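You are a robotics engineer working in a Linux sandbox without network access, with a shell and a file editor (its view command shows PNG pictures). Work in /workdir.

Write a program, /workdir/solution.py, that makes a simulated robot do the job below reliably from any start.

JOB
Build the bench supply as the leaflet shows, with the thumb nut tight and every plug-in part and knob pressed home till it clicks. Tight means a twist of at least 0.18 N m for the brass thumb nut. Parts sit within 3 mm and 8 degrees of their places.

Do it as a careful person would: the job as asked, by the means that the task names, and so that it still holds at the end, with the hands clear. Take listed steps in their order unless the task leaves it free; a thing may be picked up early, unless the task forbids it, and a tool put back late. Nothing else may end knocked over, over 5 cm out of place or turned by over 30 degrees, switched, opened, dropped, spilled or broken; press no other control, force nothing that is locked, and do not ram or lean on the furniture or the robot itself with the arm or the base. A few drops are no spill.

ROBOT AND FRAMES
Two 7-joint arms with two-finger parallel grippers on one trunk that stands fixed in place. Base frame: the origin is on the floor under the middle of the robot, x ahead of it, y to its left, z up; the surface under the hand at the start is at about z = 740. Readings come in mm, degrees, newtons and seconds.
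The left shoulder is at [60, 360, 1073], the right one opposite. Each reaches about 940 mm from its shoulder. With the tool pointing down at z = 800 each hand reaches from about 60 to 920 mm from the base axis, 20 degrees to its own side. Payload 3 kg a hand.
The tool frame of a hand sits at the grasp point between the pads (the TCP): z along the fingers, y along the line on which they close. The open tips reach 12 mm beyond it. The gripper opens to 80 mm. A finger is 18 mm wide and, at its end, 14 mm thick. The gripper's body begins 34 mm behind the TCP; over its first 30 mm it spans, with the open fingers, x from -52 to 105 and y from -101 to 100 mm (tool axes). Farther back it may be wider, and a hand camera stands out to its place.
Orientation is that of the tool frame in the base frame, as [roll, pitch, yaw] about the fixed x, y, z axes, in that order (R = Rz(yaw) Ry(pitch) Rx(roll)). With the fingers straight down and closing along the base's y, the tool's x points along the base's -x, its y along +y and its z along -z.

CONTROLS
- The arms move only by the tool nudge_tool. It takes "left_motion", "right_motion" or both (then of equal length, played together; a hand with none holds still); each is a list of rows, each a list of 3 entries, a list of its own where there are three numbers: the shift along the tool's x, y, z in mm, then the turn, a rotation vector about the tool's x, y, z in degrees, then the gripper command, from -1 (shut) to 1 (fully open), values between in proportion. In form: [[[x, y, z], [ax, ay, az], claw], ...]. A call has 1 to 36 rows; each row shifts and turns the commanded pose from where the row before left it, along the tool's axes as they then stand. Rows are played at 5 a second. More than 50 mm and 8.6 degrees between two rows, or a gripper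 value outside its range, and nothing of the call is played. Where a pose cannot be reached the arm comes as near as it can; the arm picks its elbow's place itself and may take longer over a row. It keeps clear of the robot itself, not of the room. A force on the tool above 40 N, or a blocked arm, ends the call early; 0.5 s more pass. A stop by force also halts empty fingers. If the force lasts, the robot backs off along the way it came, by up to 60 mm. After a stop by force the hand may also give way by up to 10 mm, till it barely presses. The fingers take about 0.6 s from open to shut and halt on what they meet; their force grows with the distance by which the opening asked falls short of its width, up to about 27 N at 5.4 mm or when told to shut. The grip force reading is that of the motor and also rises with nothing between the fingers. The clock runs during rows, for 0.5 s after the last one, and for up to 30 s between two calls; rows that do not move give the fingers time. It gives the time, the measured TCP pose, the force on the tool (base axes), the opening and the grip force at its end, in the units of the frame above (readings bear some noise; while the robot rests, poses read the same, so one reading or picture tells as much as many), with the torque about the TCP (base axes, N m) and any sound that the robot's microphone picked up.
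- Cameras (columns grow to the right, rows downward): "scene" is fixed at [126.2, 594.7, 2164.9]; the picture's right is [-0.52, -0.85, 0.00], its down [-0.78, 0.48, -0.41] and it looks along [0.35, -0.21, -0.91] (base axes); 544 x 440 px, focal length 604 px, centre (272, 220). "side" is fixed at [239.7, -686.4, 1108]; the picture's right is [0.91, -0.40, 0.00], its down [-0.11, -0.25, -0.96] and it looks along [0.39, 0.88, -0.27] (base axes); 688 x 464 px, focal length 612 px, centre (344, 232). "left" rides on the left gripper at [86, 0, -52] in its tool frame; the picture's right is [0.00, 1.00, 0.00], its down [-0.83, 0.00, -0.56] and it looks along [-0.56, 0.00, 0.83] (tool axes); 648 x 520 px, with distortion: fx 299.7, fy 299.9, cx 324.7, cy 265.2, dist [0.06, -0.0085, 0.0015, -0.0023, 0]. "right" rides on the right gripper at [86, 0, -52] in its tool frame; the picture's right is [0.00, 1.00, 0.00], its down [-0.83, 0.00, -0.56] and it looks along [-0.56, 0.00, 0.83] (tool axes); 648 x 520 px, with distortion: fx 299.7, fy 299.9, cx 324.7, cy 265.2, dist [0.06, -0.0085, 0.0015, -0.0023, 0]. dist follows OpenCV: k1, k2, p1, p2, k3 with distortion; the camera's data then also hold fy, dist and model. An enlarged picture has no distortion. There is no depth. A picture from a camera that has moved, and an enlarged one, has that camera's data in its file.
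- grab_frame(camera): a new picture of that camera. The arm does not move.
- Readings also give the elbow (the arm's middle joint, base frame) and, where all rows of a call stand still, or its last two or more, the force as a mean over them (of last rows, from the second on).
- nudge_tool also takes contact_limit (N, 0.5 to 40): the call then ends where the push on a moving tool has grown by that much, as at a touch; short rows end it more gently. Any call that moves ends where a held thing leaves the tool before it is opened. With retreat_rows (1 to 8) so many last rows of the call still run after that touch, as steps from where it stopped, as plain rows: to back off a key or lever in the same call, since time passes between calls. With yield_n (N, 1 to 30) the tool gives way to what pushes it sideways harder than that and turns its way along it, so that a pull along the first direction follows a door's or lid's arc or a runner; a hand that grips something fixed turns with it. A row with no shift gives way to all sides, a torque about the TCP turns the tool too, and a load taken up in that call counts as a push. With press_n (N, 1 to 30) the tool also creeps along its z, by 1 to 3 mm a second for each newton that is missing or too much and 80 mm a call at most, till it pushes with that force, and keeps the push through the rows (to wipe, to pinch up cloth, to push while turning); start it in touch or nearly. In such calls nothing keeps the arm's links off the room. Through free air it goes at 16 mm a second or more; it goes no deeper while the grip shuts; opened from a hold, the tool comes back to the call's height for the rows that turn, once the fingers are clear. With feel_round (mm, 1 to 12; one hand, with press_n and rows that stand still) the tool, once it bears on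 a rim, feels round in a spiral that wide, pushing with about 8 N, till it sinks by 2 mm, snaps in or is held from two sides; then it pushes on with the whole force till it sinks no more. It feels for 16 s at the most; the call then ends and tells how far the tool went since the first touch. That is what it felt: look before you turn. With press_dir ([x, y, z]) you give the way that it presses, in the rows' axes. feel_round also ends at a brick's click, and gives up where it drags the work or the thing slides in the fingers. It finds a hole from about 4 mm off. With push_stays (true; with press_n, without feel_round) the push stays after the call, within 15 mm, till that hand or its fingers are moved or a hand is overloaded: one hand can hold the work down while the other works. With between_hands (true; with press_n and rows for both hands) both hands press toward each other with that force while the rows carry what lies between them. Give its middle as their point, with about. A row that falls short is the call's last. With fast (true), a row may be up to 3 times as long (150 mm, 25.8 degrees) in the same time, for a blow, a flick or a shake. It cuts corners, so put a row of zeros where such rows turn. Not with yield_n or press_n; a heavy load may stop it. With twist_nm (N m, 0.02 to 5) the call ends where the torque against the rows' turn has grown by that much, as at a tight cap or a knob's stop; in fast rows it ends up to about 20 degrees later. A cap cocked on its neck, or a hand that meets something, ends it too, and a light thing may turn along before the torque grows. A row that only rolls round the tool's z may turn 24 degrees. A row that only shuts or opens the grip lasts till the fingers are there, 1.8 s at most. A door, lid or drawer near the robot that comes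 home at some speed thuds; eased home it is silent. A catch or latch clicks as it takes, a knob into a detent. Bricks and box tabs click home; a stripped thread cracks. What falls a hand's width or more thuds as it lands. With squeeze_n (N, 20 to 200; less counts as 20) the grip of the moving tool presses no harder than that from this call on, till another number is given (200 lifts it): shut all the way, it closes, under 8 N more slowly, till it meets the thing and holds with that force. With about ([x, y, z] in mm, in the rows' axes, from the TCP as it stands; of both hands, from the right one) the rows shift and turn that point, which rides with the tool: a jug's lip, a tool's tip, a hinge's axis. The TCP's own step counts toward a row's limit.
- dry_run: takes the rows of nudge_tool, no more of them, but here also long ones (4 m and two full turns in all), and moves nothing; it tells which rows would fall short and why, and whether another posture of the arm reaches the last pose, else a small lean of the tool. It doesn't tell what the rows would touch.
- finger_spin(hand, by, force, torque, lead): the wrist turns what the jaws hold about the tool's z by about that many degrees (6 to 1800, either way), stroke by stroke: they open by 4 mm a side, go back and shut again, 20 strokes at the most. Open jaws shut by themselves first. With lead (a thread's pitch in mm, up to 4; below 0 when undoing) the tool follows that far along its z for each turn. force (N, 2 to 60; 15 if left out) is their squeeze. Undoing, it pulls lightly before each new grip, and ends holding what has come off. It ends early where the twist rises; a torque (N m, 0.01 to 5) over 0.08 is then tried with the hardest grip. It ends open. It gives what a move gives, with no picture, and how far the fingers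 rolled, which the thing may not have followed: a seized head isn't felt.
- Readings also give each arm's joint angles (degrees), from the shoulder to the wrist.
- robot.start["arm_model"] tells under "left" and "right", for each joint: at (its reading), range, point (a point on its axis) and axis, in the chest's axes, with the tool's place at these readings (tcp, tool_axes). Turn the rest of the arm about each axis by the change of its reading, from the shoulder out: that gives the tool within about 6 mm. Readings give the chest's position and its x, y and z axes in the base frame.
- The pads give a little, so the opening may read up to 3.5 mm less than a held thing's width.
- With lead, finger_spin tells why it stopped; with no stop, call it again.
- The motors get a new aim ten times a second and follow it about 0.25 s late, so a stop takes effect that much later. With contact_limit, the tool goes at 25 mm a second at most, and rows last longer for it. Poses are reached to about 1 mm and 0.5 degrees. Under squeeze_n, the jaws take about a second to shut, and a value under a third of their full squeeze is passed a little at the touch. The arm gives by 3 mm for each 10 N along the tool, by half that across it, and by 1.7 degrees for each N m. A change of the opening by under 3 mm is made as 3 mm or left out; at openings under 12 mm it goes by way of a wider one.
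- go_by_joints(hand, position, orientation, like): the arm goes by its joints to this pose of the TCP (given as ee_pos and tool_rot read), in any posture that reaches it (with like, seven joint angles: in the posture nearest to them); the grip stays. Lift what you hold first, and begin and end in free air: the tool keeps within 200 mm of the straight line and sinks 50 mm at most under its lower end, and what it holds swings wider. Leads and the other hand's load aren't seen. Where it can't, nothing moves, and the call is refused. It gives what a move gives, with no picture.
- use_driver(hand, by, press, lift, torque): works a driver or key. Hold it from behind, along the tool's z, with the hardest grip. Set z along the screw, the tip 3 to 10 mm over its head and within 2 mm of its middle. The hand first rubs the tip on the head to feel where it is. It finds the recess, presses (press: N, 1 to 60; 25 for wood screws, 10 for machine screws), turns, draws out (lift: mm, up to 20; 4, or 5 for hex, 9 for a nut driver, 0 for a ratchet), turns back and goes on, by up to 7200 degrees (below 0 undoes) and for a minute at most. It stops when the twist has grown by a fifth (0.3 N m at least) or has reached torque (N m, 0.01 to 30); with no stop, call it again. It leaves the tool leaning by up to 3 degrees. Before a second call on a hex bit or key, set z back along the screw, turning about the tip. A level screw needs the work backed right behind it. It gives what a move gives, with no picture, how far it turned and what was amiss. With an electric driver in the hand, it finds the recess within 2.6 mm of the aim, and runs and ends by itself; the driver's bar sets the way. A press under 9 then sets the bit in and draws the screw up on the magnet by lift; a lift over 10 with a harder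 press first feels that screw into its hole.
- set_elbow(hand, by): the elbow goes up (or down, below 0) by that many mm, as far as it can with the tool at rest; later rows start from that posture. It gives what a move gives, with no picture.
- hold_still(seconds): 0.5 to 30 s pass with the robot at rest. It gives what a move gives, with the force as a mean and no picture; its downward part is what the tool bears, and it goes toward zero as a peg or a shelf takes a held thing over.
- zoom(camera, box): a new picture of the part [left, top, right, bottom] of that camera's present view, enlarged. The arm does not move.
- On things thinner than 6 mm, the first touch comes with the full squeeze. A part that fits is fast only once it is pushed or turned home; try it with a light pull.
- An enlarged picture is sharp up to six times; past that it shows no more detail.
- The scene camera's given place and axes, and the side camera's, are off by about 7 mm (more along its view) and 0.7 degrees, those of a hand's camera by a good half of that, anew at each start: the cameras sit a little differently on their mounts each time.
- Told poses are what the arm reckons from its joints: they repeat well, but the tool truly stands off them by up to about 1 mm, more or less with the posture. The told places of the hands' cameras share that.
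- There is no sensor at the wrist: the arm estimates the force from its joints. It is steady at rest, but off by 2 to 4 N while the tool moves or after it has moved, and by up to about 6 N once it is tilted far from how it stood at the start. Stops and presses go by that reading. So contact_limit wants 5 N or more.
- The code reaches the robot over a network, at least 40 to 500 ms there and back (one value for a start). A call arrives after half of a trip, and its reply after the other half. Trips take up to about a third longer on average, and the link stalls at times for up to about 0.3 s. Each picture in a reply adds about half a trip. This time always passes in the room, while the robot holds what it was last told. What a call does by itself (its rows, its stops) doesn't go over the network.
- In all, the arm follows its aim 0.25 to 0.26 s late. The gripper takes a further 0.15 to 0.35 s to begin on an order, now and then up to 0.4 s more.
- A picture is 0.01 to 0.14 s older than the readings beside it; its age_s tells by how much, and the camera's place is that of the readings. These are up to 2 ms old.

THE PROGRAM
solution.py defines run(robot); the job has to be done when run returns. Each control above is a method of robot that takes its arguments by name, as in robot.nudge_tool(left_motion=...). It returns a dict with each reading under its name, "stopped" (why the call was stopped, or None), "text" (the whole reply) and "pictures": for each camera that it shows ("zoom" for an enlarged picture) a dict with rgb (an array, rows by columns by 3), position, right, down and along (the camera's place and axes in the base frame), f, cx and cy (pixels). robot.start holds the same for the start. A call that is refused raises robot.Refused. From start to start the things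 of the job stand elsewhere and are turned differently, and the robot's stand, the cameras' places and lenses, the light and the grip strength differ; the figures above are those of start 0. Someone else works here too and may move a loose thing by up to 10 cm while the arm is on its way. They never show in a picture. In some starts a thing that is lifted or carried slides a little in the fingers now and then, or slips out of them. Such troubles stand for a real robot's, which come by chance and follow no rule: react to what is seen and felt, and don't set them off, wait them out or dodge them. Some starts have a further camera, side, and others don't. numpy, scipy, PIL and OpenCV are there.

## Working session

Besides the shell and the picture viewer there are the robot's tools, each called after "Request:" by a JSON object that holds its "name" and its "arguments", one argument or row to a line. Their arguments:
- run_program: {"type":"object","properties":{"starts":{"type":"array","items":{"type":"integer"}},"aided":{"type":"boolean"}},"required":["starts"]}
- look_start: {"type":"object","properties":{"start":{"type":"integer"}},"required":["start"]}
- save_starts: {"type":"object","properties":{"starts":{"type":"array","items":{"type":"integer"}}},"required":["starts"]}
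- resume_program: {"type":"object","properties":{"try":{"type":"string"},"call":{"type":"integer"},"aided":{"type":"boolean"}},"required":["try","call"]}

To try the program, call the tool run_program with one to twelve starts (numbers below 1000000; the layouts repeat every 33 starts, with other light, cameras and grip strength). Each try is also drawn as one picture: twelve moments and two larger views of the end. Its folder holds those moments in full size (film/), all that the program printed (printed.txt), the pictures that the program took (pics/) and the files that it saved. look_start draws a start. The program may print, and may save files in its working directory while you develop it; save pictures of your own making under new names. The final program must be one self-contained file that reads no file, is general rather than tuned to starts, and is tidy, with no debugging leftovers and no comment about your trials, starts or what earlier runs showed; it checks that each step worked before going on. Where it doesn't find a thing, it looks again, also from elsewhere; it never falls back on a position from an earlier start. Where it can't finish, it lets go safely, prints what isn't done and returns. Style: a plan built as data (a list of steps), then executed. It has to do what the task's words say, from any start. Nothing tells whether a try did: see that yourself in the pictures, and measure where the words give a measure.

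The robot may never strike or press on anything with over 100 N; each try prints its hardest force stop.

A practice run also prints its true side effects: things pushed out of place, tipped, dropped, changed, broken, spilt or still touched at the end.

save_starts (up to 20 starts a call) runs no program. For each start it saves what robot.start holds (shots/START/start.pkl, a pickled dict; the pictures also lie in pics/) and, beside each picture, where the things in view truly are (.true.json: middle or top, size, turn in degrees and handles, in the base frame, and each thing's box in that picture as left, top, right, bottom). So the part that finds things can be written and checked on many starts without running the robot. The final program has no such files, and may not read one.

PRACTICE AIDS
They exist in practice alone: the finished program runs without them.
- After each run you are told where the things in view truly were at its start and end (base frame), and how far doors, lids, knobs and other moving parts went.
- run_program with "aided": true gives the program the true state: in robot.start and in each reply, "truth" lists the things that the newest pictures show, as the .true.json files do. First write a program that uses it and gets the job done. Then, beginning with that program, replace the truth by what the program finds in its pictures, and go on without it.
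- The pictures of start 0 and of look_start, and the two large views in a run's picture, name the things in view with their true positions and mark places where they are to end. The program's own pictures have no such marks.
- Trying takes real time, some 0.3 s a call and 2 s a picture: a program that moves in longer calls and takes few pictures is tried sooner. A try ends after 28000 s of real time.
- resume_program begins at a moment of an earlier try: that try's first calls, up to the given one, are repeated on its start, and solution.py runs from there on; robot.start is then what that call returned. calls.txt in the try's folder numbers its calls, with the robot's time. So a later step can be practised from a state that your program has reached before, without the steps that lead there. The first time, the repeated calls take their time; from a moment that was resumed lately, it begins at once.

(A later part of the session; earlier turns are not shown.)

```bash
cd /workdir; ls; ls runs | tail -20; grep EXP runs/017_start2/log.txt | cut -c1-400; echo; grep EXP runs/017_start5/log.txt | cut -c1-400
```

```text
build.py
dev
mk.py
pics
runs
shots
solution.py
src
start0
014_start1
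014_start10
014_start11
014_start2
014_start3
014_start4
014_start5
014_start6
014_start7
014_start8
014_start9
015_start0
016_start0
016_start11
016_start2
016_start5
016_start7
016_start9
017_start2
017_start5
[149] EXP regulator out  1.4(0.9,-0.2):5(-2,-1) 1.3(0.9,-0.2):7(-3,-1) 1.3(1.0,-0.1):9(-4,-1) 1.3(1.0,-0.1):11(-5,-1)
[169] EXP regulator in  1.3(-0.1,-0.3):4(2,1) 1.2(-0.1,-0.3):6(1,1) 1.2(0.0,-0.4):8(0,1) 1.2(0.1,-0.4):10(-0,1)
[182] EXP regulator side  1.4(0.2,0.3):3(-1,-0) 1.4(0.2,0.3):5(-2,-0) 1.3(0.5,0.2):8(-3,-0) 1.3(0.5,0.2):10(-4,-0)
[200] EXP regulator mid snap 1.6(-0.0,-0.0):5(-0,-0) 1.5(-0.0,-0.0):7(-2,-0) 1.4(-0.1,0.1):9(-1,-1) 1.4(-0.0,0.1):12(-3,-0) 1.3(-0.1,-0.0):12(-0,-1) 1.0(0.1,-0.1):14(-1,-1) 0.2(-0.0,0.1):15(0,0)
[241] EXP rectifier out  2.4(0.5,-0.4):5(-2,-1) 2.2(0.2,-0.3):7(-3,-1) 2.2(0.3,-0.2):11(-6,-3)
[259] EXP rectifier in  0.3(-0.9,0.9):1(0,0) 0.3(-0.8,1.0):3(0,0) 0.2(-0.5,1.0):5(-0,-0) 0.1(-0.6,1.0):7(-0,0) -0.1(-0.4,1.0):12(-1,-0)
[275] EXP rectifier side  2.7(0.3,0.8):3(-0,-1) 2.7(0.3,0.8):6(-1,-2) 2.7(0.3,0.8):9(-2,-2) 2.6(0.3,0.8):14(-4,-2)
[291] EXP rectifier mid snap 0.2(0.1,0.2):1(0,-0) 0.2(0.2,0.4):2(-0,-0) 0.1(0.3,0.4):5(-1,-0) 0.0(0.3,0.5):9(-1,-0) 0.0(0.3,0.5):12(-1,-0) -0.1(0.3,0.5):14(-2,-1) -0.2(0.3,0.5):17(-3,-1) -0.2(0.3,0.6):19(-4,-1) -1.1(0.0,0.5):20(-5,-1)
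[379] EXP capacitor out  6.4(0.4,-0.0):4(-3,-2) 6.1(0.3,-0.0):5(-2,-1) 5.7(0.1,-0.4):6(-3,-1) 5.4(0.1,-0.4):9(-4,-0) 5.4(0.2,-0.3):10(-4,-1)
[391] EXP capacitor in  6.3(-0.5,0.2):4(-0,-1) 6.0(-0.4,0.2):5(-0,-1) 5.6(-0.7,0.3):7(-2,-0) 5.2(-0.6,0.3):10(-3,-0)
[404] EXP capacitor side  6.5(0.3,0.8):3(-1,-0) 6.2(0.3,0.8):4(-1,-0) 5.8(0.3,1.0):6(-2,-0) 5.5(0.3,0.9):8(-3,-0) 5.2(0.2,0.7):11(-4,-0)
[425] EXP capacitor mid snap 6.5(0.1,0.6):4(2,1) 6.4(0.1,0.5):5(2,1) 5.9(-0.3,0.3):7(1,1) 5.6(-0.3,0.3):8(-0,2) 5.3(-0.1,0.2):10(-1,1) 4.8(0.0,0.5):11(-0,0) 4.4(-0.1,0.4):14(1,1) 4.4(-0.2,0.4):14(1,1) 3.9(-0.4,0.5):16(0,2) 3.4(-0.4,0.5):18(-1,1) 0.6(-0.2,0.2):15(0,2)
[477] EXP relay out  6.1(0.1,-0.2):4(-2,-1) 5.8(0.1,-0.3):5(-3,-1) 5.3(0.7,-0.4):7(-3,-0) 5.3(0.7,-0.4):8(-4,-0) 4.9(0.8,-0.4):11(-6,1)
[489] EXP relay in  5.8(0.1,-0.4):3(3,-0) 5.1(0.2,-0.5):5(0,1) 5.0(0.0,-0.4):8(1,-0) 4.5(0.4,-0.2):9(-1,1)
[503] EXP relay side  5.7(0.1,-0.3):3(-3,-2) 5.5(0.0,-0.3):4(-4,-2) 5.4(0.2,-0.3):6(-4,-2) 5.1(0.2,-0.3):8(-6,-2) 4.4(0.1,-0.3):10(-6,-2)
[521] EXP relay mid snap 5.9(-0.2,-0.4):3(-1,-1) 5.5(-0.2,-0.4):4(-2,-1) 5.3(-0.4,-0.1):7(-3,-1) 5.0(-0.4,-0.1):9(-3,-1) 4.5(-0.2,-0.4):11(-4,-1) 4.4(-0.2,-0.4):12(-5,-1) 3.9(-0.2,-0.2):14(-6,-1) 3.5(-0.1,-0.3):15(-6,-0) 3.3(-0.4,-0.3):17(-3,-0) 2.9(-0.4,-0.3):19(-4,-0) 0.5(-0.2,-0.4):17(-3,-0)
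[614] EXP red fuse out  8.6(0.5,0.5):4(0,-1) 8.6(0.5,0.5):6(-1,-0) 8.6(0.5,0.5):9(-2,-0) 8.5(0.4,0.5):14(-4,-0)
[630] EXP red fuse in  8.0(-0.2,-0.4):3(-1,0) 7.3(-0.2,-0.6):4(-1,0) 6.6(-0.1,-0.4):6(-1,0) 5.7(-0.2,-0.6):5(0,1) 5.2(-0.2,-0.4):9(-2,0) 5.1(-0.2,-0.4):10(-1,1)
[643] EXP red fuse side  8.8(0.3,0.6):3(-0,-3) 8.7(0.1,0.6):3(0,-3) 8.5(0.0,0.6):5(-1,-3) 8.5(0.1,0.6):12(-6,-2)
[666] EXP red fuse mid snap 7.9(-0.1,-0.7):3(0,-1) 7.5(0.0,-0.7):4(-0,-0) 6.9(-0.1,-0.4):6(-1,-1) 6.7(-0.1,-0.4):8(-2,-1) 5.1(0.0,-0.8):7(0,-0) 4.8(0.0,-0.8):9(-1,0) 4.6(0.1,-0.8):11(-1,0) 4.2(0.1,-0.7):13(-1,-1) 3.8(0.0,-0.7):15(-2,-2) 3.4(0.0,-0.7):18(-2,-2) 3.3(-0.1,-0.8):18(-1,-1) 3.0(-0.2,-0.8):20(-2,-0) -0.6(-0.2,-0.9):16(1,-1)
[715] EXP terminal out  7.1(0.4,0.3):5(-2,0) 7.0(0.3,0.4):10(-4,1)
[730] EXP terminal in  7.0(-0.2,0.5):3(-0,-1) 1.3(-0.3,0.2):6(-1,-0) 1.3(-0.4,0.3):7(-0,-2) 1.3(-0.3,0.4):10(-1,-2)
[744] EXP terminal side  6.7(-0.2,0.3):5(-2,-0) 6.7(-0.2,0.3):8(-4,-1) 6.7(-0.1,0.3):10(-5,-2)
[762] EXP terminal mid snap 6.8(-0.1,0.2):3(-1,0) 6.8(-0.2,0.2):8(-3,0) 1.4(-0.1,-0.0):4(-2,-0) 1.4(-0.1,-0.0):7(-2,-0) 1.3(-0.1,-0.0):9(-3,-0) 1.2(-0.1,-0.0):14(-5,-0) 1.2(-0.1,-0.0):16(-4,-1) 0.2(-0.4,-0.1):16(-5,-2)
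[801] EXP red knob out  7.8(1.3,0.6):3(2,2) 0.9(0.7,0.9):1(2,3) 0.8(0.7,0.9):4(1,3) 0.7(0.9,0.8):6(1,3) 0.6(1.0,0.7):8(-0,3) 0.5(1.0,0.7):10(-1,4)
[823] EXP red knob in  1.6(-0.2,0.2):5(0,3) 1.6(-0.2,0.2):7(-1,3) 1.0(0.0,0.0):8(-1,3) 1.0(0.0,0.0):10(-1,3)
[843] EXP red knob side  1.8(-0.3,0.4):3(2,0) 1.5(-0.1,0.3):6(1,1) 1.2(-0.2,0.2):7(1,1) 1.0(0.0,0.2):10(0,1)
[865] EXP red knob mid snap 1.5(0.1,0.3):3(-2,1) 1.2(-0.1,0.2):4(-3,1) 0.9(0.0,0.2):7(-3,1) 0.8(0.0,0.2):9(-2,3) 0.7(0.2,0.3):10(-1,2) 0.3(0.2,0.3):13(-2,2) -0.0(0.1,0.1):15(-2,2) -0.6(0.4,0.6):16(-2,3)

[115] EXP regulator out  6.3(0.8,-0.2):4(0,-1) 6.1(0.6,-0.3):6(-1,-0) 1.3(0.5,-0.1):4(-2,-3) 1.3(0.4,-0.3):6(-1,-2) 1.2(0.4,-0.3):8(-2,-2) 1.2(0.5,-0.2):10(-3,-2)
[134] EXP regulator in  1.1(-0.1,-0.4):4(1,-1) 1.1(-0.3,-0.2):6(1,-2) 1.0(0.2,-0.3):8(-0,-0) 1.0(-0.1,-0.4):10(-1,-0)
[147] EXP regulator side  6.9(0.9,1.0):3(-0,0) 6.8(0.8,0.9):8(-2,0) 6.8(0.8,0.9):10(-3,0)
[171] EXP regulator mid snap 1.3(0.1,-0.3):4(-1,-1) 1.2(0.5,-0.2):8(-2,-0) 1.2(0.5,-0.1):10(-2,-2) 1.2(0.5,-0.1):12(-2,-2) 1.1(0.5,-0.1):14(-3,-2) 1.1(0.5,-0.0):16(-4,-2) 1.0(0.4,-0.2):18(-3,-0) -0.2(0.0,0.1):20(-3,-1)
[208] EXP rectifier out  4.5(1.3,-0.4):5(-3,1) 4.5(1.3,-0.3):7(-4,1) 4.4(1.3,-0.3):9(-5,1)
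[221] EXP rectifier in  1.4(-0.3,0.1):5(1,-1) 1.3(-0.2,-0.3):7(1,-0) 1.3(0.1,-0.1):9(1,-1)
[238] EXP rectifier side  4.0(-0.6,0.8):4(0,-2) 3.8(-0.6,0.6):6(-1,-2) 1.5(-0.5,0.1):3(1,-4) 1.5(-0.5,0.1):6(-0,-3) 1.4(-0.4,0.2):8(-1,-3) 1.3(0.0,0.3):10(-1,-3)
[258] EXP rectifier mid snap 1.5(-0.2,-0.1):4(-0,-0) 1.4(-0.0,-0.1):6(-1,-0) 1.3(-0.0,-0.1):8(-3,0) 1.3(-0.0,-0.1):10(-4,0) 1.2(-0.2,-0.1):10(-1,0) 1.2(-0.1,-0.0):12(-1,0) 1.1(-0.1,-0.0):14(-2,0) 1.0(0.0,0.2):18(-4,-0) 1.0(0.0,0.2):19(-5,0) 0.3(-0.0,-0.0):21(-5,1)
[368] EXP capacitor out  6.6(0.9,-0.0):3(1,1) 5.6(0.9,-0.1):4(1,1) 5.4(0.9,-0.2):5(0,1) 5.2(1.0,-0.2):8(-1,2) 4.9(1.0,-0.2):10(-1,2)
[380] EXP capacitor in  6.0(-0.1,0.3):4(0,1) 5.7(-0.2,0.2):4(2,1) 5.1(-0.1,0.2):6(-1,1) 4.6(-0.1,0.2):9(-2,0)
[391] EXP capacitor side  6.0(0.1,0.0):3(1,-1) 5.7(0.1,0.0):4(1,-1) 5.0(-0.1,0.1):7(-1,-1) 4.7(-0.1,0.1):8(-1,-1) 4.7(0.1,0.0):10(-2,-1)
[412] EXP capacitor mid snap 7.3(0.2,-0.2):3(1,-3) 7.0(0.2,-0.1):4(2,-4) 6.1(0.1,0.1):4(2,-4) 5.2(0.1,0.2):6(1,-4) 5.2(0.1,0.2):8(0,-4) 4.8(0.1,0.2):9(-1,-4) 4.6(-0.1,-0.0):11(-2,-4) 4.3(-0.1,-0.0):13(-3,-3) 3.7(-0.1,0.1):15(-1,-3) 3.2(-0.1,0.1):18(-2,-2) 3.2(-0.1,0.1):18(-3,-2) 2.7(0.1,0.0):21(-4,-2) 2.4(0.1,0.0):22(-3,-3) -0.8(0.3,0.0):17(0,-3)
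[463] EXP relay out  5.7(0.3,0.1):3(-5,-2) 5.1(0.5,0.1):6(-6,0) 5.1(0.5,0.1):7(-7,-0) 4.7(0.5,0.1):10(-7,-1)
[475] EXP relay in  6.0(-0.3,0.1):4(-1,-0) 5.0(-0.3,0.3):5(-1,0) 4.6(-0.3,0.3):6(-1,0) 3.9(-0.4,0.5):9(-1,-0) 3.5(-0.4,0.5):12(-2,-0)
[490] EXP relay side  7.2(-0.2,0.1):3(-1,-3) 6.0(0.1,0.2):4(-3,0) 5.6(-0.0,0.3):5(-2,-1) 5.5(0.1,0.2):6(-4,1) 4.9(0.2,0.0):9(-5,-1)
[512] EXP relay mid snap 6.0(-0.0,0.2):4(-0,2) 5.4(0.1,0.4):5(-1,1) 5.1(0.1,0.4):6(-1,1) 4.4(-0.3,0.5):7(-2,1) 3.7(-0.2,0.6):11(-2,0) 3.2(-0.4,0.5):11(-1,2) 3.2(-0.3,0.4):13(-2,2) 2.7(-0.3,0.4):16(-2,3) 2.4(-0.4,0.5):18(-2,3) 2.0(-0.5,0.5):20(-3,1) -0.2(-0.4,0.4):17(-2,0)
```

```bash
cd /workdir; wc -l src/*; cat src/l_job.py; cat dev/exp_press.py
```

```text
   101 src/a_head.py
   153 src/b_shape.py
   160 src/c_things.py
    68 src/d_arm.py
   249 src/e_view.py
   262 src/f_find.py
   125 src/g_room.py
   229 src/h_rig.py
   289 src/i_plan.py
    45 src/j_steps.py
   198 src/k_look.py
   296 src/l_job.py
  2175 total


# ---------------------------------------------------------------- doing the job

class Job:
    """Carries out the steps of a plan."""

    def __init__(self, robot, plan):
        readings, self.bench = dict(robot.start), Bench([step.kind for step in plan])
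        self.left, self.right = (Arm(robot, side, readings, self.bench) for side in ('left', 'right'))
        self.left.other, self.right.other = self.right, self.left
        self.lookout = Lookout(self.bench, self.left, self.right)

    def planner(self, step, part):
        return Planner(self.left, self.right, step, step.seat(self.bench.board), self.bench.obstacles(part))

    def holder(self):
        return self.left if self.left.load else self.right if self.right.load else None

    def set_up(self):
        for _ in range(3):
            try:
                return self.lookout.set_up()
            except Trouble as trouble:
                print(f'Setting up: {trouble}')
                self.recover()
        raise Missing('the bench cannot be made out')

    def choose(self, kind):
        """A loose part of a kind, the handiest one; it is looked for if none is known."""
        for offset, height in (((0, 0), 345), ((40, -60), 280), ((-40, 40), 280), (None, None)):
            parts = [part for part in self.bench.placed() if part.kind is kind and not part.seated]
            if parts:
                return min(parts, key=lambda part: (part.setbacks, np.linalg.norm(part.pose[:2, 3] - STAGE)))
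            if offset:
                self.lookout.identify(self.lookout.survey(offset, height), on_board=any(offset))
        raise Missing(f'no {kind.name} is to be seen')

    def carry_out(self, step):
        """Brings a part home, by whatever move comes next from where it is."""
        for _ in range(24):
            arm, part = self.holder(), None
            try:
                part = arm.load if arm else self.choose(step.kind)
                planner = self.planner(step, part)
                if arm is None:
                    self.pick(part, planner)
                elif arm.unsure:
                    self.lookout.search_near(self.let_go(arm, planner))
                elif arm is self.left and planner.fit(grasp_held(arm)):
                    return self.fit(step, planner)
                elif arm is self.right and planner.offer(grasp_held(arm)):
                    self.hand_over(planner)
                else:
                    self.put_down(arm, planner)
            except Trouble as trouble:
                print(f'{step.kind.name}: {trouble}')
                if part:
                    part.setbacks += 1
                self.recover()
        raise Missing('too many tries')

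    def recover(self):
        """Gets the hands clear, and looks for a part that has left one."""
        for arm in (self.left, self.right):
            with suppress(Trouble):
                arm.play(arm.still(2))
                point = arm.pose[:3, 3]
                lost = arm.load and arm.opening < 3
                if lost:
                    arm.load, arm.unsure = None, False
                if self.bench.obstacles().room(arm.pose, arm.boxes(), 15) < 15:
                    arm.rise(50)
                if lost:
                    self.lookout.search_near(np.r_[point[:2], self.bench.table + 15])

    def finish(self, step):
        """Lets go of what is still held in a step, and takes the hands out of the way."""
        arm = self.holder()
        with suppress(Trouble):
            if arm:
                self.let_go(arm, self.planner(step, arm.load))
        for arm in (self.left, self.right):
            with suppress(Trouble):
                if arm.load:
                    arm.touch(shift(0, 0, self.bench.table - arm.pose[2, 3]) @ arm.pose, 6)
                    arm.release(arm.opening + 20)
                arm.park()

    def pick(self, part, planner):
        """Looks at a loose part from close by and takes it, or else pulls it into the open."""
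        lookout, ground = self.lookout, self.bench.ground()
        choice = planner.pick(part.pose, ground)
        arm = choice.arm if choice else lookout.nearest(part.pose[:3, 3])
        arm.other.park()
        views = lookout.inspect(arm, part, heading(choice.tool) + 180 if choice else arm.bearing(part.pose[:3, 3]))
        for again in range(4):
            if views:
                views = lookout.examine(part, views[-2:])
            choice = planner.pick(part.pose, ground)
            if not choice:
                return self.drag(part, planner)
            hover = choice.tool @ shift(0, 0, -HOVER)
            if again and choice.arm is arm and max(gap(arm.pose, hover)) < 20:
                break
            arm = choice.arm
            arm.other.park()
            arm.open(choice.grasp.width + SLACK + 10)
            arm.travel(hover)
            views.append(arm.look(part.pose[:3, 3], part.kind.radius + 25))
        self.take(arm, choice.tool, choice.grasp.width)
        arm.load, arm.hold, part.pose = part, inverse(arm.pose) @ part.pose, None
        self.bench.snags = self.bench.snags[:0]
        arm.rise(HOVER)
        lookout.gauge(arm, (2, 0.4, 2, 1, 6, 1) if choice.grasp.entry != 'other' else (3, 1, 3, 12, 12, 8))

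    def drag(self, part, planner):
        choice = planner.drag(part.pose, self.bench.ground(self.bench.placed(part)))
        self.bench.snags = self.bench.snags[:0]
        if not choice:
            self.lookout.doubt(part)
            raise Trouble('there is no way to take it')
        arm = choice.arm
        arm.other.park()
        arm.shut()
        arm.travel(choice.tool @ shift(0, 0, -HOVER))
        arm.follow([choice.tool @ shift(0, 0, -15)])
        arm.touch(shift(0, 0, -3) @ choice.tool, 6)
        start = arm.pose
        arm.press(7, rows=rows_through(start, [shift(choice.pull) @ start], arm.claw, (4, 2)))
        part.pose = shift((arm.pose - start)[:3, 3]) @ part.pose
        arm.back_off(HOVER)

    def take(self, arm, tool, width):
        """Moves a hand along its fingers to a pose, and shuts it on something of a given width."""
        arm.open(width + SLACK)
        arm.line_up(tool @ shift(0, 0, -24), tool[:3, 2], 0.6)
        try:
            if arm.touch(tool) > 2.5:
                if not arm.other.load:
                    tips = [(0, side * (arm.opening / 2 + 7), TIP) for side in (-1, 1)]
                    self.bench.snags = np.vstack([self.bench.snags, carry(arm.pose, tips)])
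                raise Trouble('the fingers met something')
            arm.shut()
            if not max(3, 0.7 * width - 4) < arm.opening < width + 3:
                raise Trouble(f'the jaws shut to {arm.opening:.0f} mm instead of {width:.0f} mm')
        except Trouble:
            arm.open(width + SLACK)
            arm.back_off(HOVER)
            raise

    def hand_over(self, planner):
        """Passes the part from the right hand to the left one, which takes it from its top."""
        left, right = self.left, self.right
        offer = planner.offer(grasp_held(right))
        left.park()
        right.travel(offer.giver)
        self.lookout.gauge(right, (2, 0.4, 2, 1, 6, 1))
        offer = planner.offer(grasp_held(right))
        if not offer:
            raise Trouble('it has moved in the fingers')
        right.travel(offer.giver)
        left.open(offer.grasp.width + SLACK)
        left.travel(offer.tool @ shift(0, 0, -HOVER))
        guess = right.pose @ right.hold
        view = self.bench.mask(left.look(guess[:3, 3], planner.kind.radius + 12), at=guess[:3, 3])
        view.hide(finger_solids(right.opening), right.pose, 1.5)
        seen = search_held(planner.kind, [view], guess, left.pose, [1.5] * 6)
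        if seen.support < 0.6 or gap(seen.pose, guess)[0] > 3:
            raise Trouble('it has moved in the fingers')
        self.take(left, seen.pose @ offer.grasp.pose, offer.grasp.width)
        left.load, left.hold, right.load = right.load, inverse(left.pose) @ seen.pose, None
        right.open(right.opening + SLACK + 2)
        right.back_off(HOVER)
        right.park()
        self.lookout.gauge(left, (1.5, 0.4, 1.5, 1, 3, 1))

    def put_down(self, arm, planner):
        """Sets the part down where it can be taken better."""
        choice = planner.put_down(arm, grasp_held(arm), self.bench.ground())
        if not choice:
            return self.lookout.search_near(self.let_go(arm, planner))
        arm.other.park()
        arm.travel(shift(0, 0, 30) @ choice.tool)
        arm.touch(choice.tool, 6)
        part = arm.load
        part.pose = arm.pose @ arm.hold
        arm.release(arm.opening + SLACK + 2)

    def let_go(self, arm, planner):
        """Lowers what a hand holds onto a free spot by touch, and gives that spot."""
        spot = next(planner.free_spots(self.bench.ground()))
        tool = shift(spot + (TIP + 2) * Z) @ pointing(0)
        arm.other.park()
        arm.travel(shift(0, 0, 2 * planner.kind.radius + 20) @ tool)
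        arm.touch(tool, 6)
        arm.release(arm.opening + 20)
        return spot + 15 * Z

    def fit(self, step, planner):
        """Lines the part up over its place, puts it home and checks that it is there."""
        left, bench, lookout, part = self.left, self.bench, self.lookout, self.left.load
        self.right.park()
        choice = planner.fit(grasp_held(left))
        way = inverse(step.seat(bench.board)) @ choice.tool @ left.hold
        for height in (max(step.travel + 12, 65), step.travel + 12):
            aim = shift(0, 0, height) @ step.seat(bench.board) @ way @ inverse(left.hold)
            if height > step.travel + 12 or gap(left.pose, aim)[0] > 70:
                left.travel(aim)
            else:
                left.follow([aim], contact_limit=10)
            view = left.look()
            lookout.gauge(left, (1.5, 0.3, 1.5, 0.7, 3, 0.7), view)
            lookout.check_board(view)
            seat = step.seat(bench.board) @ way
            home = seat @ inverse(left.hold)
            if max(gap(home, choice.tool)) > 5 or not planner.fit(grasp_held(left)):
                raise Trouble('it has moved in the fingers')
        left.line_up(shift(0, 0, step.travel + 2.5) @ home, -Z, 0.25)
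        left.clicked = False
        if left.touch(home, 7) > step.travel - 1 and not left.clicked:
            left.press(12, 1, feel_round=3)
        getattr(self, step.action)(step, seat, choice.grasp.width + SLACK)
        if not lookout.is_home(part, seat) and not (step.action == 'press' and left.clicked):
            raise Trouble('it is not at its place')
        part.pose, part.seated = seat, True

    def height_over(self, seat):
        """How far the part in the left hand is from its seat."""
        return gap(self.left.pose @ self.left.hold, seat)[0]

    def lay(self, step, seat, opening):
        if self.height_over(seat) > 1.5:
            self.left.press(8, 1)
        if self.height_over(seat) > 3:
            self.withdraw(step)
        self.left.release(opening)

    def press(self, step, seat, opening):
        """Presses the part in with the grip, and then with the fingertips, till it clicks."""
        left, part = self.left, self.left.load
        for force in (22, 30):
            if not left.clicked:
                left.press(force, 2)
        if not left.clicked:
            self.lookout.gauge(left, (1.5, 0.3, 3, 0.7, 4, 0.7))
            if self.height_over(seat) > step.travel - 0.8:
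                self.withdraw(step)
        left.release(opening)
        if not left.clicked:
            part.pose = seat
            top = on_fingertips(left.pose, carry(seat, Z * step.kind.height / 2))
            left.shut()
            left.follow([shift(0, 0, step.travel + 8) @ top])
            left.touch(top)
            left.press(30, 2)
            if not left.clicked:
                left.touch(shift(0, 0, -14) @ left.pose, 34)
            left.rise(HOVER)
            if not left.clicked:
                raise Trouble('it does not click')

    def screw(self, step, seat, opening):
        """Spins the nut down its bolt till the twist has risen well past what is asked."""
        left, part = self.left, self.left.load
        left.press(6, 1)
        if self.height_over(seat) > step.travel - 2:
            self.withdraw(step)
        home, start, turned = seat @ inverse(left.hold), left.pose[2, 3], 0
        left.load, part.pose = None, seat
        for _ in range(6):
            reply = left.call('finger_spin', hand='left', by=1800, force=15, torque=0.28, lead=PITCH)
            turned += reply['fingers rolled']
            if reply['stopped']:
                break
            height = max(start - PITCH * turned / 360, home[2, 3])
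            left.line_up(frame((swing(left.pose[:3, 2], -Z) @ left.pose)[:3, :3], [*home[:2, 3], height]), -Z, 0.5)
        left.release(max(opening, left.opening))
        if 'torque asked' not in str(reply['stopped']):
            raise Trouble('it does not get tight')

    def withdraw(self, step):
        self.left.rise(step.travel + 10)
        raise Trouble('it does not enter')


def run(robot):
    job, left_to_do = Job(robot, PLAN), list(PLAN)
    try:
        job.set_up()
        while left_to_do:
            job.carry_out(left_to_do[0])
            left_to_do.pop(0)
    except Missing as reason:
        print(f'Stopped, as {reason}. Not done:', ', '.join(step.kind.name for step in left_to_do))
    job.finish((left_to_do or PLAN)[0])
FINAL=False
WANT=[4,6,7,11,13,16,18]
_co2=Job.carry_out
def carry_out(self,step):
    if [s is step for s in PLAN].index(True) in WANT: return _co2(self,step)
Job.carry_out=carry_out
_touch=Arm.touch
def raw(arm,d,n=3):
    r=arm.play([[(arm.pose[:3,:3].T@d).tolist(),[0,0,0],arm.claw]]+arm.still(n)); return arm.reading('wrist_force')
def touch(self,goal,force=8):
    if force!=7: return _touch(self,goal,force)
    step=PLAN[DEV.step]; top=shift(0,0,step.travel+2.5)@goal; rad=unit(np.r_[(goal[:3,3]-self.linkage.points[0])[:2],0]); tan=np.cross(Z,rad)
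    rel=lambda: np.array([rad,tan,Z])@(self.pose[:3,3]-goal[:3,3])
    for name,off in (('out',0.8*rad),('in',-0.8*rad),('side',0.8*tan),('mid',0*rad)):
        self.line_up(shift(off)@top,-Z,0.2); F0=raw(self,-2*Z); rows=[]
        for i in range(30):
            F=np.array([rad,tan,Z])@(raw(self,-1.2*Z+(-0.24*rad if name=='mid' and rows and rows[-1][1][2]>5 else 0))-F0); rows.append((rel(),F))
            if self.clicked or F[2]>(9 if name!='mid' else 33): break
        log('EXP',step.kind.name,name,'snap' if self.clicked else '',' '.join(f'{p[2]:.1f}({p[0]:.1f},{p[1]:.1f}):{F[2]:.0f}({F[0]:.0f},{F[1]:.0f})' for p,F in rows if F[2]>2.5 or p[2]<1))
        if self.clicked: break
        self.follow([top])
    return 0
Arm.touch=touch
```

```bash
cd /workdir; cat src/a_head.py src/h_rig.py
```

```text
"""Builds the bench supply that the leaflet shows.

The hand cameras are calibrated on the board, and parts are found by matching solid models to
pictures. Parts that lie on their side are righted by passing them from the right hand to the
left, which fits everything. The job is the list PLAN; each step is checked before the next.
Units: mm, degrees, newtons. A pose is a 4 x 4 matrix.
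"""
import itertools
from contextlib import suppress
from dataclasses import dataclass
from functools import cache, cached_property

import cv2
import numpy as np
from scipy.optimize import least_squares
from scipy.spatial import ConvexHull
from scipy.spatial.transform import Rotation


class Trouble(Exception):
    """An action did not have the intended result."""


class Missing(Exception):
    """A step cannot be done."""


# ---------------------------------------------------------------- poses

X, Y, Z = np.eye(3)


def unit(v):
    v = np.asarray(v, float)
    return v / (np.linalg.norm(v, axis=-1, keepdims=True) + 1e-12)


def frame(rotation=None, at=(0, 0, 0)):
    pose = np.eye(4)
    if rotation is not None:
        pose[:3, :3] = rotation
    pose[:3, 3] = at
    return pose


def shift(*by):
    return frame(at=np.ravel(by))


def turn(axis, degrees):
    return frame(cv2.Rodrigues(np.radians(degrees) * np.asarray(axis, float))[0])


def nudged(step):
    """The pose given by three shifts and a rotation vector."""
    return shift(step[:3]) @ turn(step[3:], 1)


def inverse(pose):
    return frame(pose[:3, :3].T, -pose[:3, :3].T @ pose[:3, 3])


def step_of(pose):
    """The three shifts and the rotation vector of a pose."""
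    return np.r_[pose[:3, 3], Rotation.from_matrix(pose[:3, :3]).as_rotvec(degrees=True)]


def gap(a, b):
    """Distance and angle between two poses."""
    step = step_of(inverse(a) @ b)
    return np.linalg.norm(step[:3]), np.linalg.norm(step[3:])


def carry(pose, points):
    return np.asarray(points, float) @ pose[:3, :3].T + pose[:3, 3]


def angle(a, b):
    return np.degrees(np.arccos(np.clip(unit(a) @ unit(b), -1, 1)))


def swing(a, b):
    """The least turn that takes direction a to direction b."""
    axis = np.cross(unit(a), unit(b))
    if np.linalg.norm(axis) < 1e-6:
        axis = np.cross(a, np.roll(a, 1) * [1, -1, 2])
    return turn(unit(axis), angle(a, b))


def heading(pose):
    return np.degrees(np.arctan2(pose[1, 0], pose[0, 0]))


DOWN = turn(Y, 180)


def pointing(yaw, lean=0):
    """The tool pointing down, turned by yaw; a positive lean raises its camera."""
    return turn(Z, yaw) @ turn(Y, lean) @ DOWN




# ---------------------------------------------------------------- moving

def rows_through(start, path, claw, stride=(48, 8.3)):
    """Rows of nudge_tool that lead from a pose through others."""
    rows = []
    for goal in path:
        whole, last = step_of(inverse(start) @ goal), start
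        count = int(np.ceil(max(*np.divide(gap(start, goal), stride), 1)))
        for k in range(1, count + 1):
            pose = start @ nudged(whole * k / count)
            step, last = step_of(inverse(last) @ pose), pose
            rows.append([step[:3].tolist(), step[3:].tolist(), claw])
        start = goal
    return rows


@dataclass
class Stop:
    """A pose in free air, at a length from an end of a way, with the arm's posture and the room there."""
    length: float
    pose: np.ndarray
    joints: np.ndarray
    room: float


class Arm:
    """One arm with its hand and camera. load is the part it holds, at pose hold in the tool's frame."""

    def __init__(self, robot, side, readings, bench):
        self.robot, self.side, self.readings, self.bench = robot, side, readings, bench
        chest = frame(np.transpose(readings['chest axes']), readings['chest position'])
        self.linkage = Linkage(readings['arm_model'][side], chest)
        picture = readings['pictures'][side]
        axes = Rotation.from_matrix(np.transpose([picture['right'], picture['down'], picture['along']]))
        self.camera = Camera(inverse(self.pose) @ frame(axes.as_matrix(), picture['position']))
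        self.picture_size = np.array(picture['rgb'].shape[1::-1])
        self.picture_centre, self.focal = np.array([picture['cx'], picture['cy']]), picture['f']
        self.load = self.hold = self.other = None
        self.claw, self.unsure, self.clicked = 1.0, False, False

    def reading(self, name):
        return np.array(self.readings[f'{self.side}_{name}'], float)

    @property
    def pose(self):
        return frame(Rotation.from_euler('xyz', self.reading('tool_rot'), degrees=True).as_matrix(),
                     self.reading('ee_pos'))

    @property
    def opening(self):
        return float(self.reading('opening'))

    def boxes(self):
        load = carry(self.hold, self.load.kind.shape.corners) if self.load else None
        return hand_boxes(0, self.opening, load)

    def call(self, control, **arguments):
        try:
            reply = getattr(self.robot, control)(**arguments)
        except self.robot.Refused as refusal:
            raise Trouble(f'{control} was refused: {refusal}') from refusal
        self.readings.update({name: value for name, value in reply.items() if name != 'pictures'})
        self.clicked |= any(sound in reply['text'] for sound in ('snap', 'click'))
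        return reply

    def still(self, count):
        return [[[0, 0, 0], [0, 0, 0], self.claw]] * count

    def play(self, rows, **options):
        """Plays rows till they end or are stopped; gives the last reply."""
        for first in range(0, len(rows), 36):
            reply = self.call('nudge_tool', **{self.side + '_motion': rows[first:first + 36]}, **options)
            if reply['stopped']:
                break
        return reply

    def check(self, reply):
        if reply['stopped']:
            raise Trouble(f'the {self.side} hand was stopped: {reply["stopped"]}')

    def follow(self, path, **options):
        self.check(self.play(rows_through(self.pose, path, self.claw) + self.still(1), **options))

    def line_up(self, goal, way, within):
        """Goes straight to a pose, and corrects what is left over across a direction."""
        for attempt in range(6):
            miss = np.linalg.norm(np.cross(self.pose[:3, 3] - goal[:3, 3], way))
            distance, turned = gap(self.pose, goal)
            if miss < within + 0.04 * attempt and distance < 4 and turned < 0.6:
                return
            self.follow([shift(-1.5 * way * (attempt % 2)) @ goal])
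        if miss > 2 or distance > 5:
            raise Trouble(f'the {self.side} hand falls short of its aim')

    def touch(self, goal, force=8):
        """Goes toward a pose till it meets something; gives how far it stopped short."""
        self.play(rows_through(self.pose, [goal], self.claw, (5, 2)) + self.still(1), contact_limit=force)
        return gap(self.pose, goal)[0]

    def press(self, force, seconds=0, rows=(), **options):
        """Pushes straight down, for a time or through some rows; gives the reply."""
        down = self.pose[:3, :3].T @ -Z
        return self.play([*rows, *self.still(int(5 * seconds))], press_n=force, press_dir=down.tolist(), **options)

    def rise(self, by):
        self.follow([shift(0, 0, by) @ self.pose])

    def back_off(self, by):
        self.follow([self.pose @ shift(0, 0, -by)])

    def open(self, width):
        self.claw = float(np.clip(width / 40 - 1, -1, 1))
        if abs(self.opening - width) > 1.5:
            self.play(self.still(2))

    def shut(self):
        self.claw = -1.0
        self.play(self.still(3))

    def release(self, width):
        """Opens the jaws and draws the hand back."""
        self.load, self.unsure = None, False
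        self.open(width)
        self.back_off(HOVER)

    def route(self, goal):
        """A clear way to a pose: the two stops between which the joints swing.

        The hand goes straight from where it is to the first stop, and from the second to the goal."""
        linkage, obstacles, boxes, others = self.linkage, self.bench.obstacles(), self.boxes(), self.other.boxes()
        ends = [(self.pose, self.reading('joint angles')), (goal, linkage.solve(goal))]
        strays = Obstacles([], [(0, 0, 1, -self.bench.table - 55)])

        def room(pose):
            return min(obstacles.room(pose, boxes, 15), room_between(self.other.pose, others, pose[None], boxes)[0])

        @cache
        def stop(end, way, length):
            pose, joints = ends[end]
            if length:
                before = stop(end, way, length - 15)
                inward = unit(np.r_[linkage.points[0, :2] * [1, 0.5] + [300, 0] - pose[:2, 3], 0])
                pose = shift(length * unit((Z, -pose[:3, 2], Z + inward, Z + 3 * inward)[way])) @ pose
                joints = before and linkage.descend(pose, before.joints, ease=0)
            found = None if joints is None else Stop(length, pose, joints, room(pose))
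            return found if found and (not length or found.room > min(stop(end, 0, 0).room - 1, 10)) else None

        def swings_clear(first, last):
            count = int(max(abs(last.joints - first.joints).max() / 5, gap(first.pose, last.pose)[0] / 20)) + 1
            for k in sorted(range(1, count), key=lambda k: k % 4):
                pose = linkage.forward(first.joints + (last.joints - first.joints) * k / count)[0]
                if room(pose) < min(7 + 2 * min(k, count - k), 15) or (
                        min(gap(pose, end)[0] for end, _ in ends) > 60 and strays.room(pose, boxes) < 0):
                    return False
            return True

        exits = [(0, 0)] + list(itertools.product(range(4), (30, 60, 105, 180)))
        for pair in sorted(itertools.product(exits, exits), key=lambda pair: sum(n + 25 * way for way, n in pair)):
            stops = [stop(end, *way_out) for end, way_out in enumerate(pair)]
            if all(each and each.room > 8 for each in stops) and swings_clear(*stops):
                return stops
        raise Trouble(f'no clear way for the {self.side} hand')

    def swing_to(self, stop):
        """Turns all joints evenly to a stop, in legs so short that the robot takes no other way."""
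        start = self.reading('joint angles')
        count = int(abs(stop.joints - start)[:6].max() / 60) + 1
        for before, joints in itertools.pairwise(np.linspace(start, stop.joints, count + 1)):
            pose = stop.pose if np.allclose(joints, stop.joints) else self.linkage.forward(joints)[0]
            angles = Rotation.from_matrix(pose[:3, :3]).as_euler('xyz', degrees=True)
            try:
                reply = self.call('go_by_joints', hand=self.side, position=pose[:3, 3].tolist(),
                                  orientation=angles.tolist(), like=joints.tolist())
            except Trouble:
                self.follow([self.linkage.forward(between)[0] for between in np.linspace(before, joints, 12)[1:]])
            else:
                self.check(reply)

    def travel(self, goal):
        """Goes to a pose in free air, round whatever is in the way."""
        for _ in range(5):
            if max(gap(self.pose, goal)) < 4:
                return
            first, last = self.route(goal)
            if first.length:
                self.follow([first.pose])
            else:
                self.swing_to(last)
                if last.length:
                    self.follow([goal])
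        raise Trouble(f'the {self.side} hand does not get to its aim')

    def park(self):
        sign = 1 if self.side == 'left' else -1
        goal = shift(380, 570 if sign > 0 else -500, self.bench.table + 250) @ pointing(0)
        if gap(self.pose, goal)[0] > 20:
            self.travel(goal)

    def look(self, point=None, radius=None):
        """A picture: the whole view, or enlarged to a radius round a point."""
        half, centre = self.picture_size / 2, self.picture_size / 2
        if point is not None:
            ahead = carry(inverse(self.pose @ self.camera.mount), point)
            half = half * min(1, radius * self.focal / ahead[2] / half[1])
            centre = np.clip(self.picture_centre + self.focal * ahead[:2] / ahead[2], half, self.picture_size - half)
        reply = self.robot.zoom(camera=self.side, box=np.r_[centre - half, centre + half].round().astype(int).tolist())
        return self.bench.mask(View(reply['pictures']['zoom'], self.camera, self.pose, self.opening), loose=False)

    def vantage(self, point, distance, slant, yaws):
        """A free tool pose from which the camera has a point in the middle of its view.

        slant is the wished angle of that view from the vertical, yaws are the wished headings."""
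        obstacles, boxes = self.bench.obstacles(), self.boxes()
        square = angle(self.camera.mount[:3, 2], Z)
        for more in (0, 10, 20, 30):
            for yaw in yaws:
                pose = pointing(yaw, square - slant - more)
                pose[:3, 3] = point - carry(pose @ self.camera.mount, distance * Z)
                if obstacles.room(pose, boxes, 25) >= 25:
                    joints = self.linkage.solve(pose)
                    if joints is not None and self.linkage.strain(joints) < 1:
                        return pose
        return None

    def bearing(self, point):
        x, y, _ = point - self.linkage.points[0]
        return np.degrees(np.arctan2(y, x))
```

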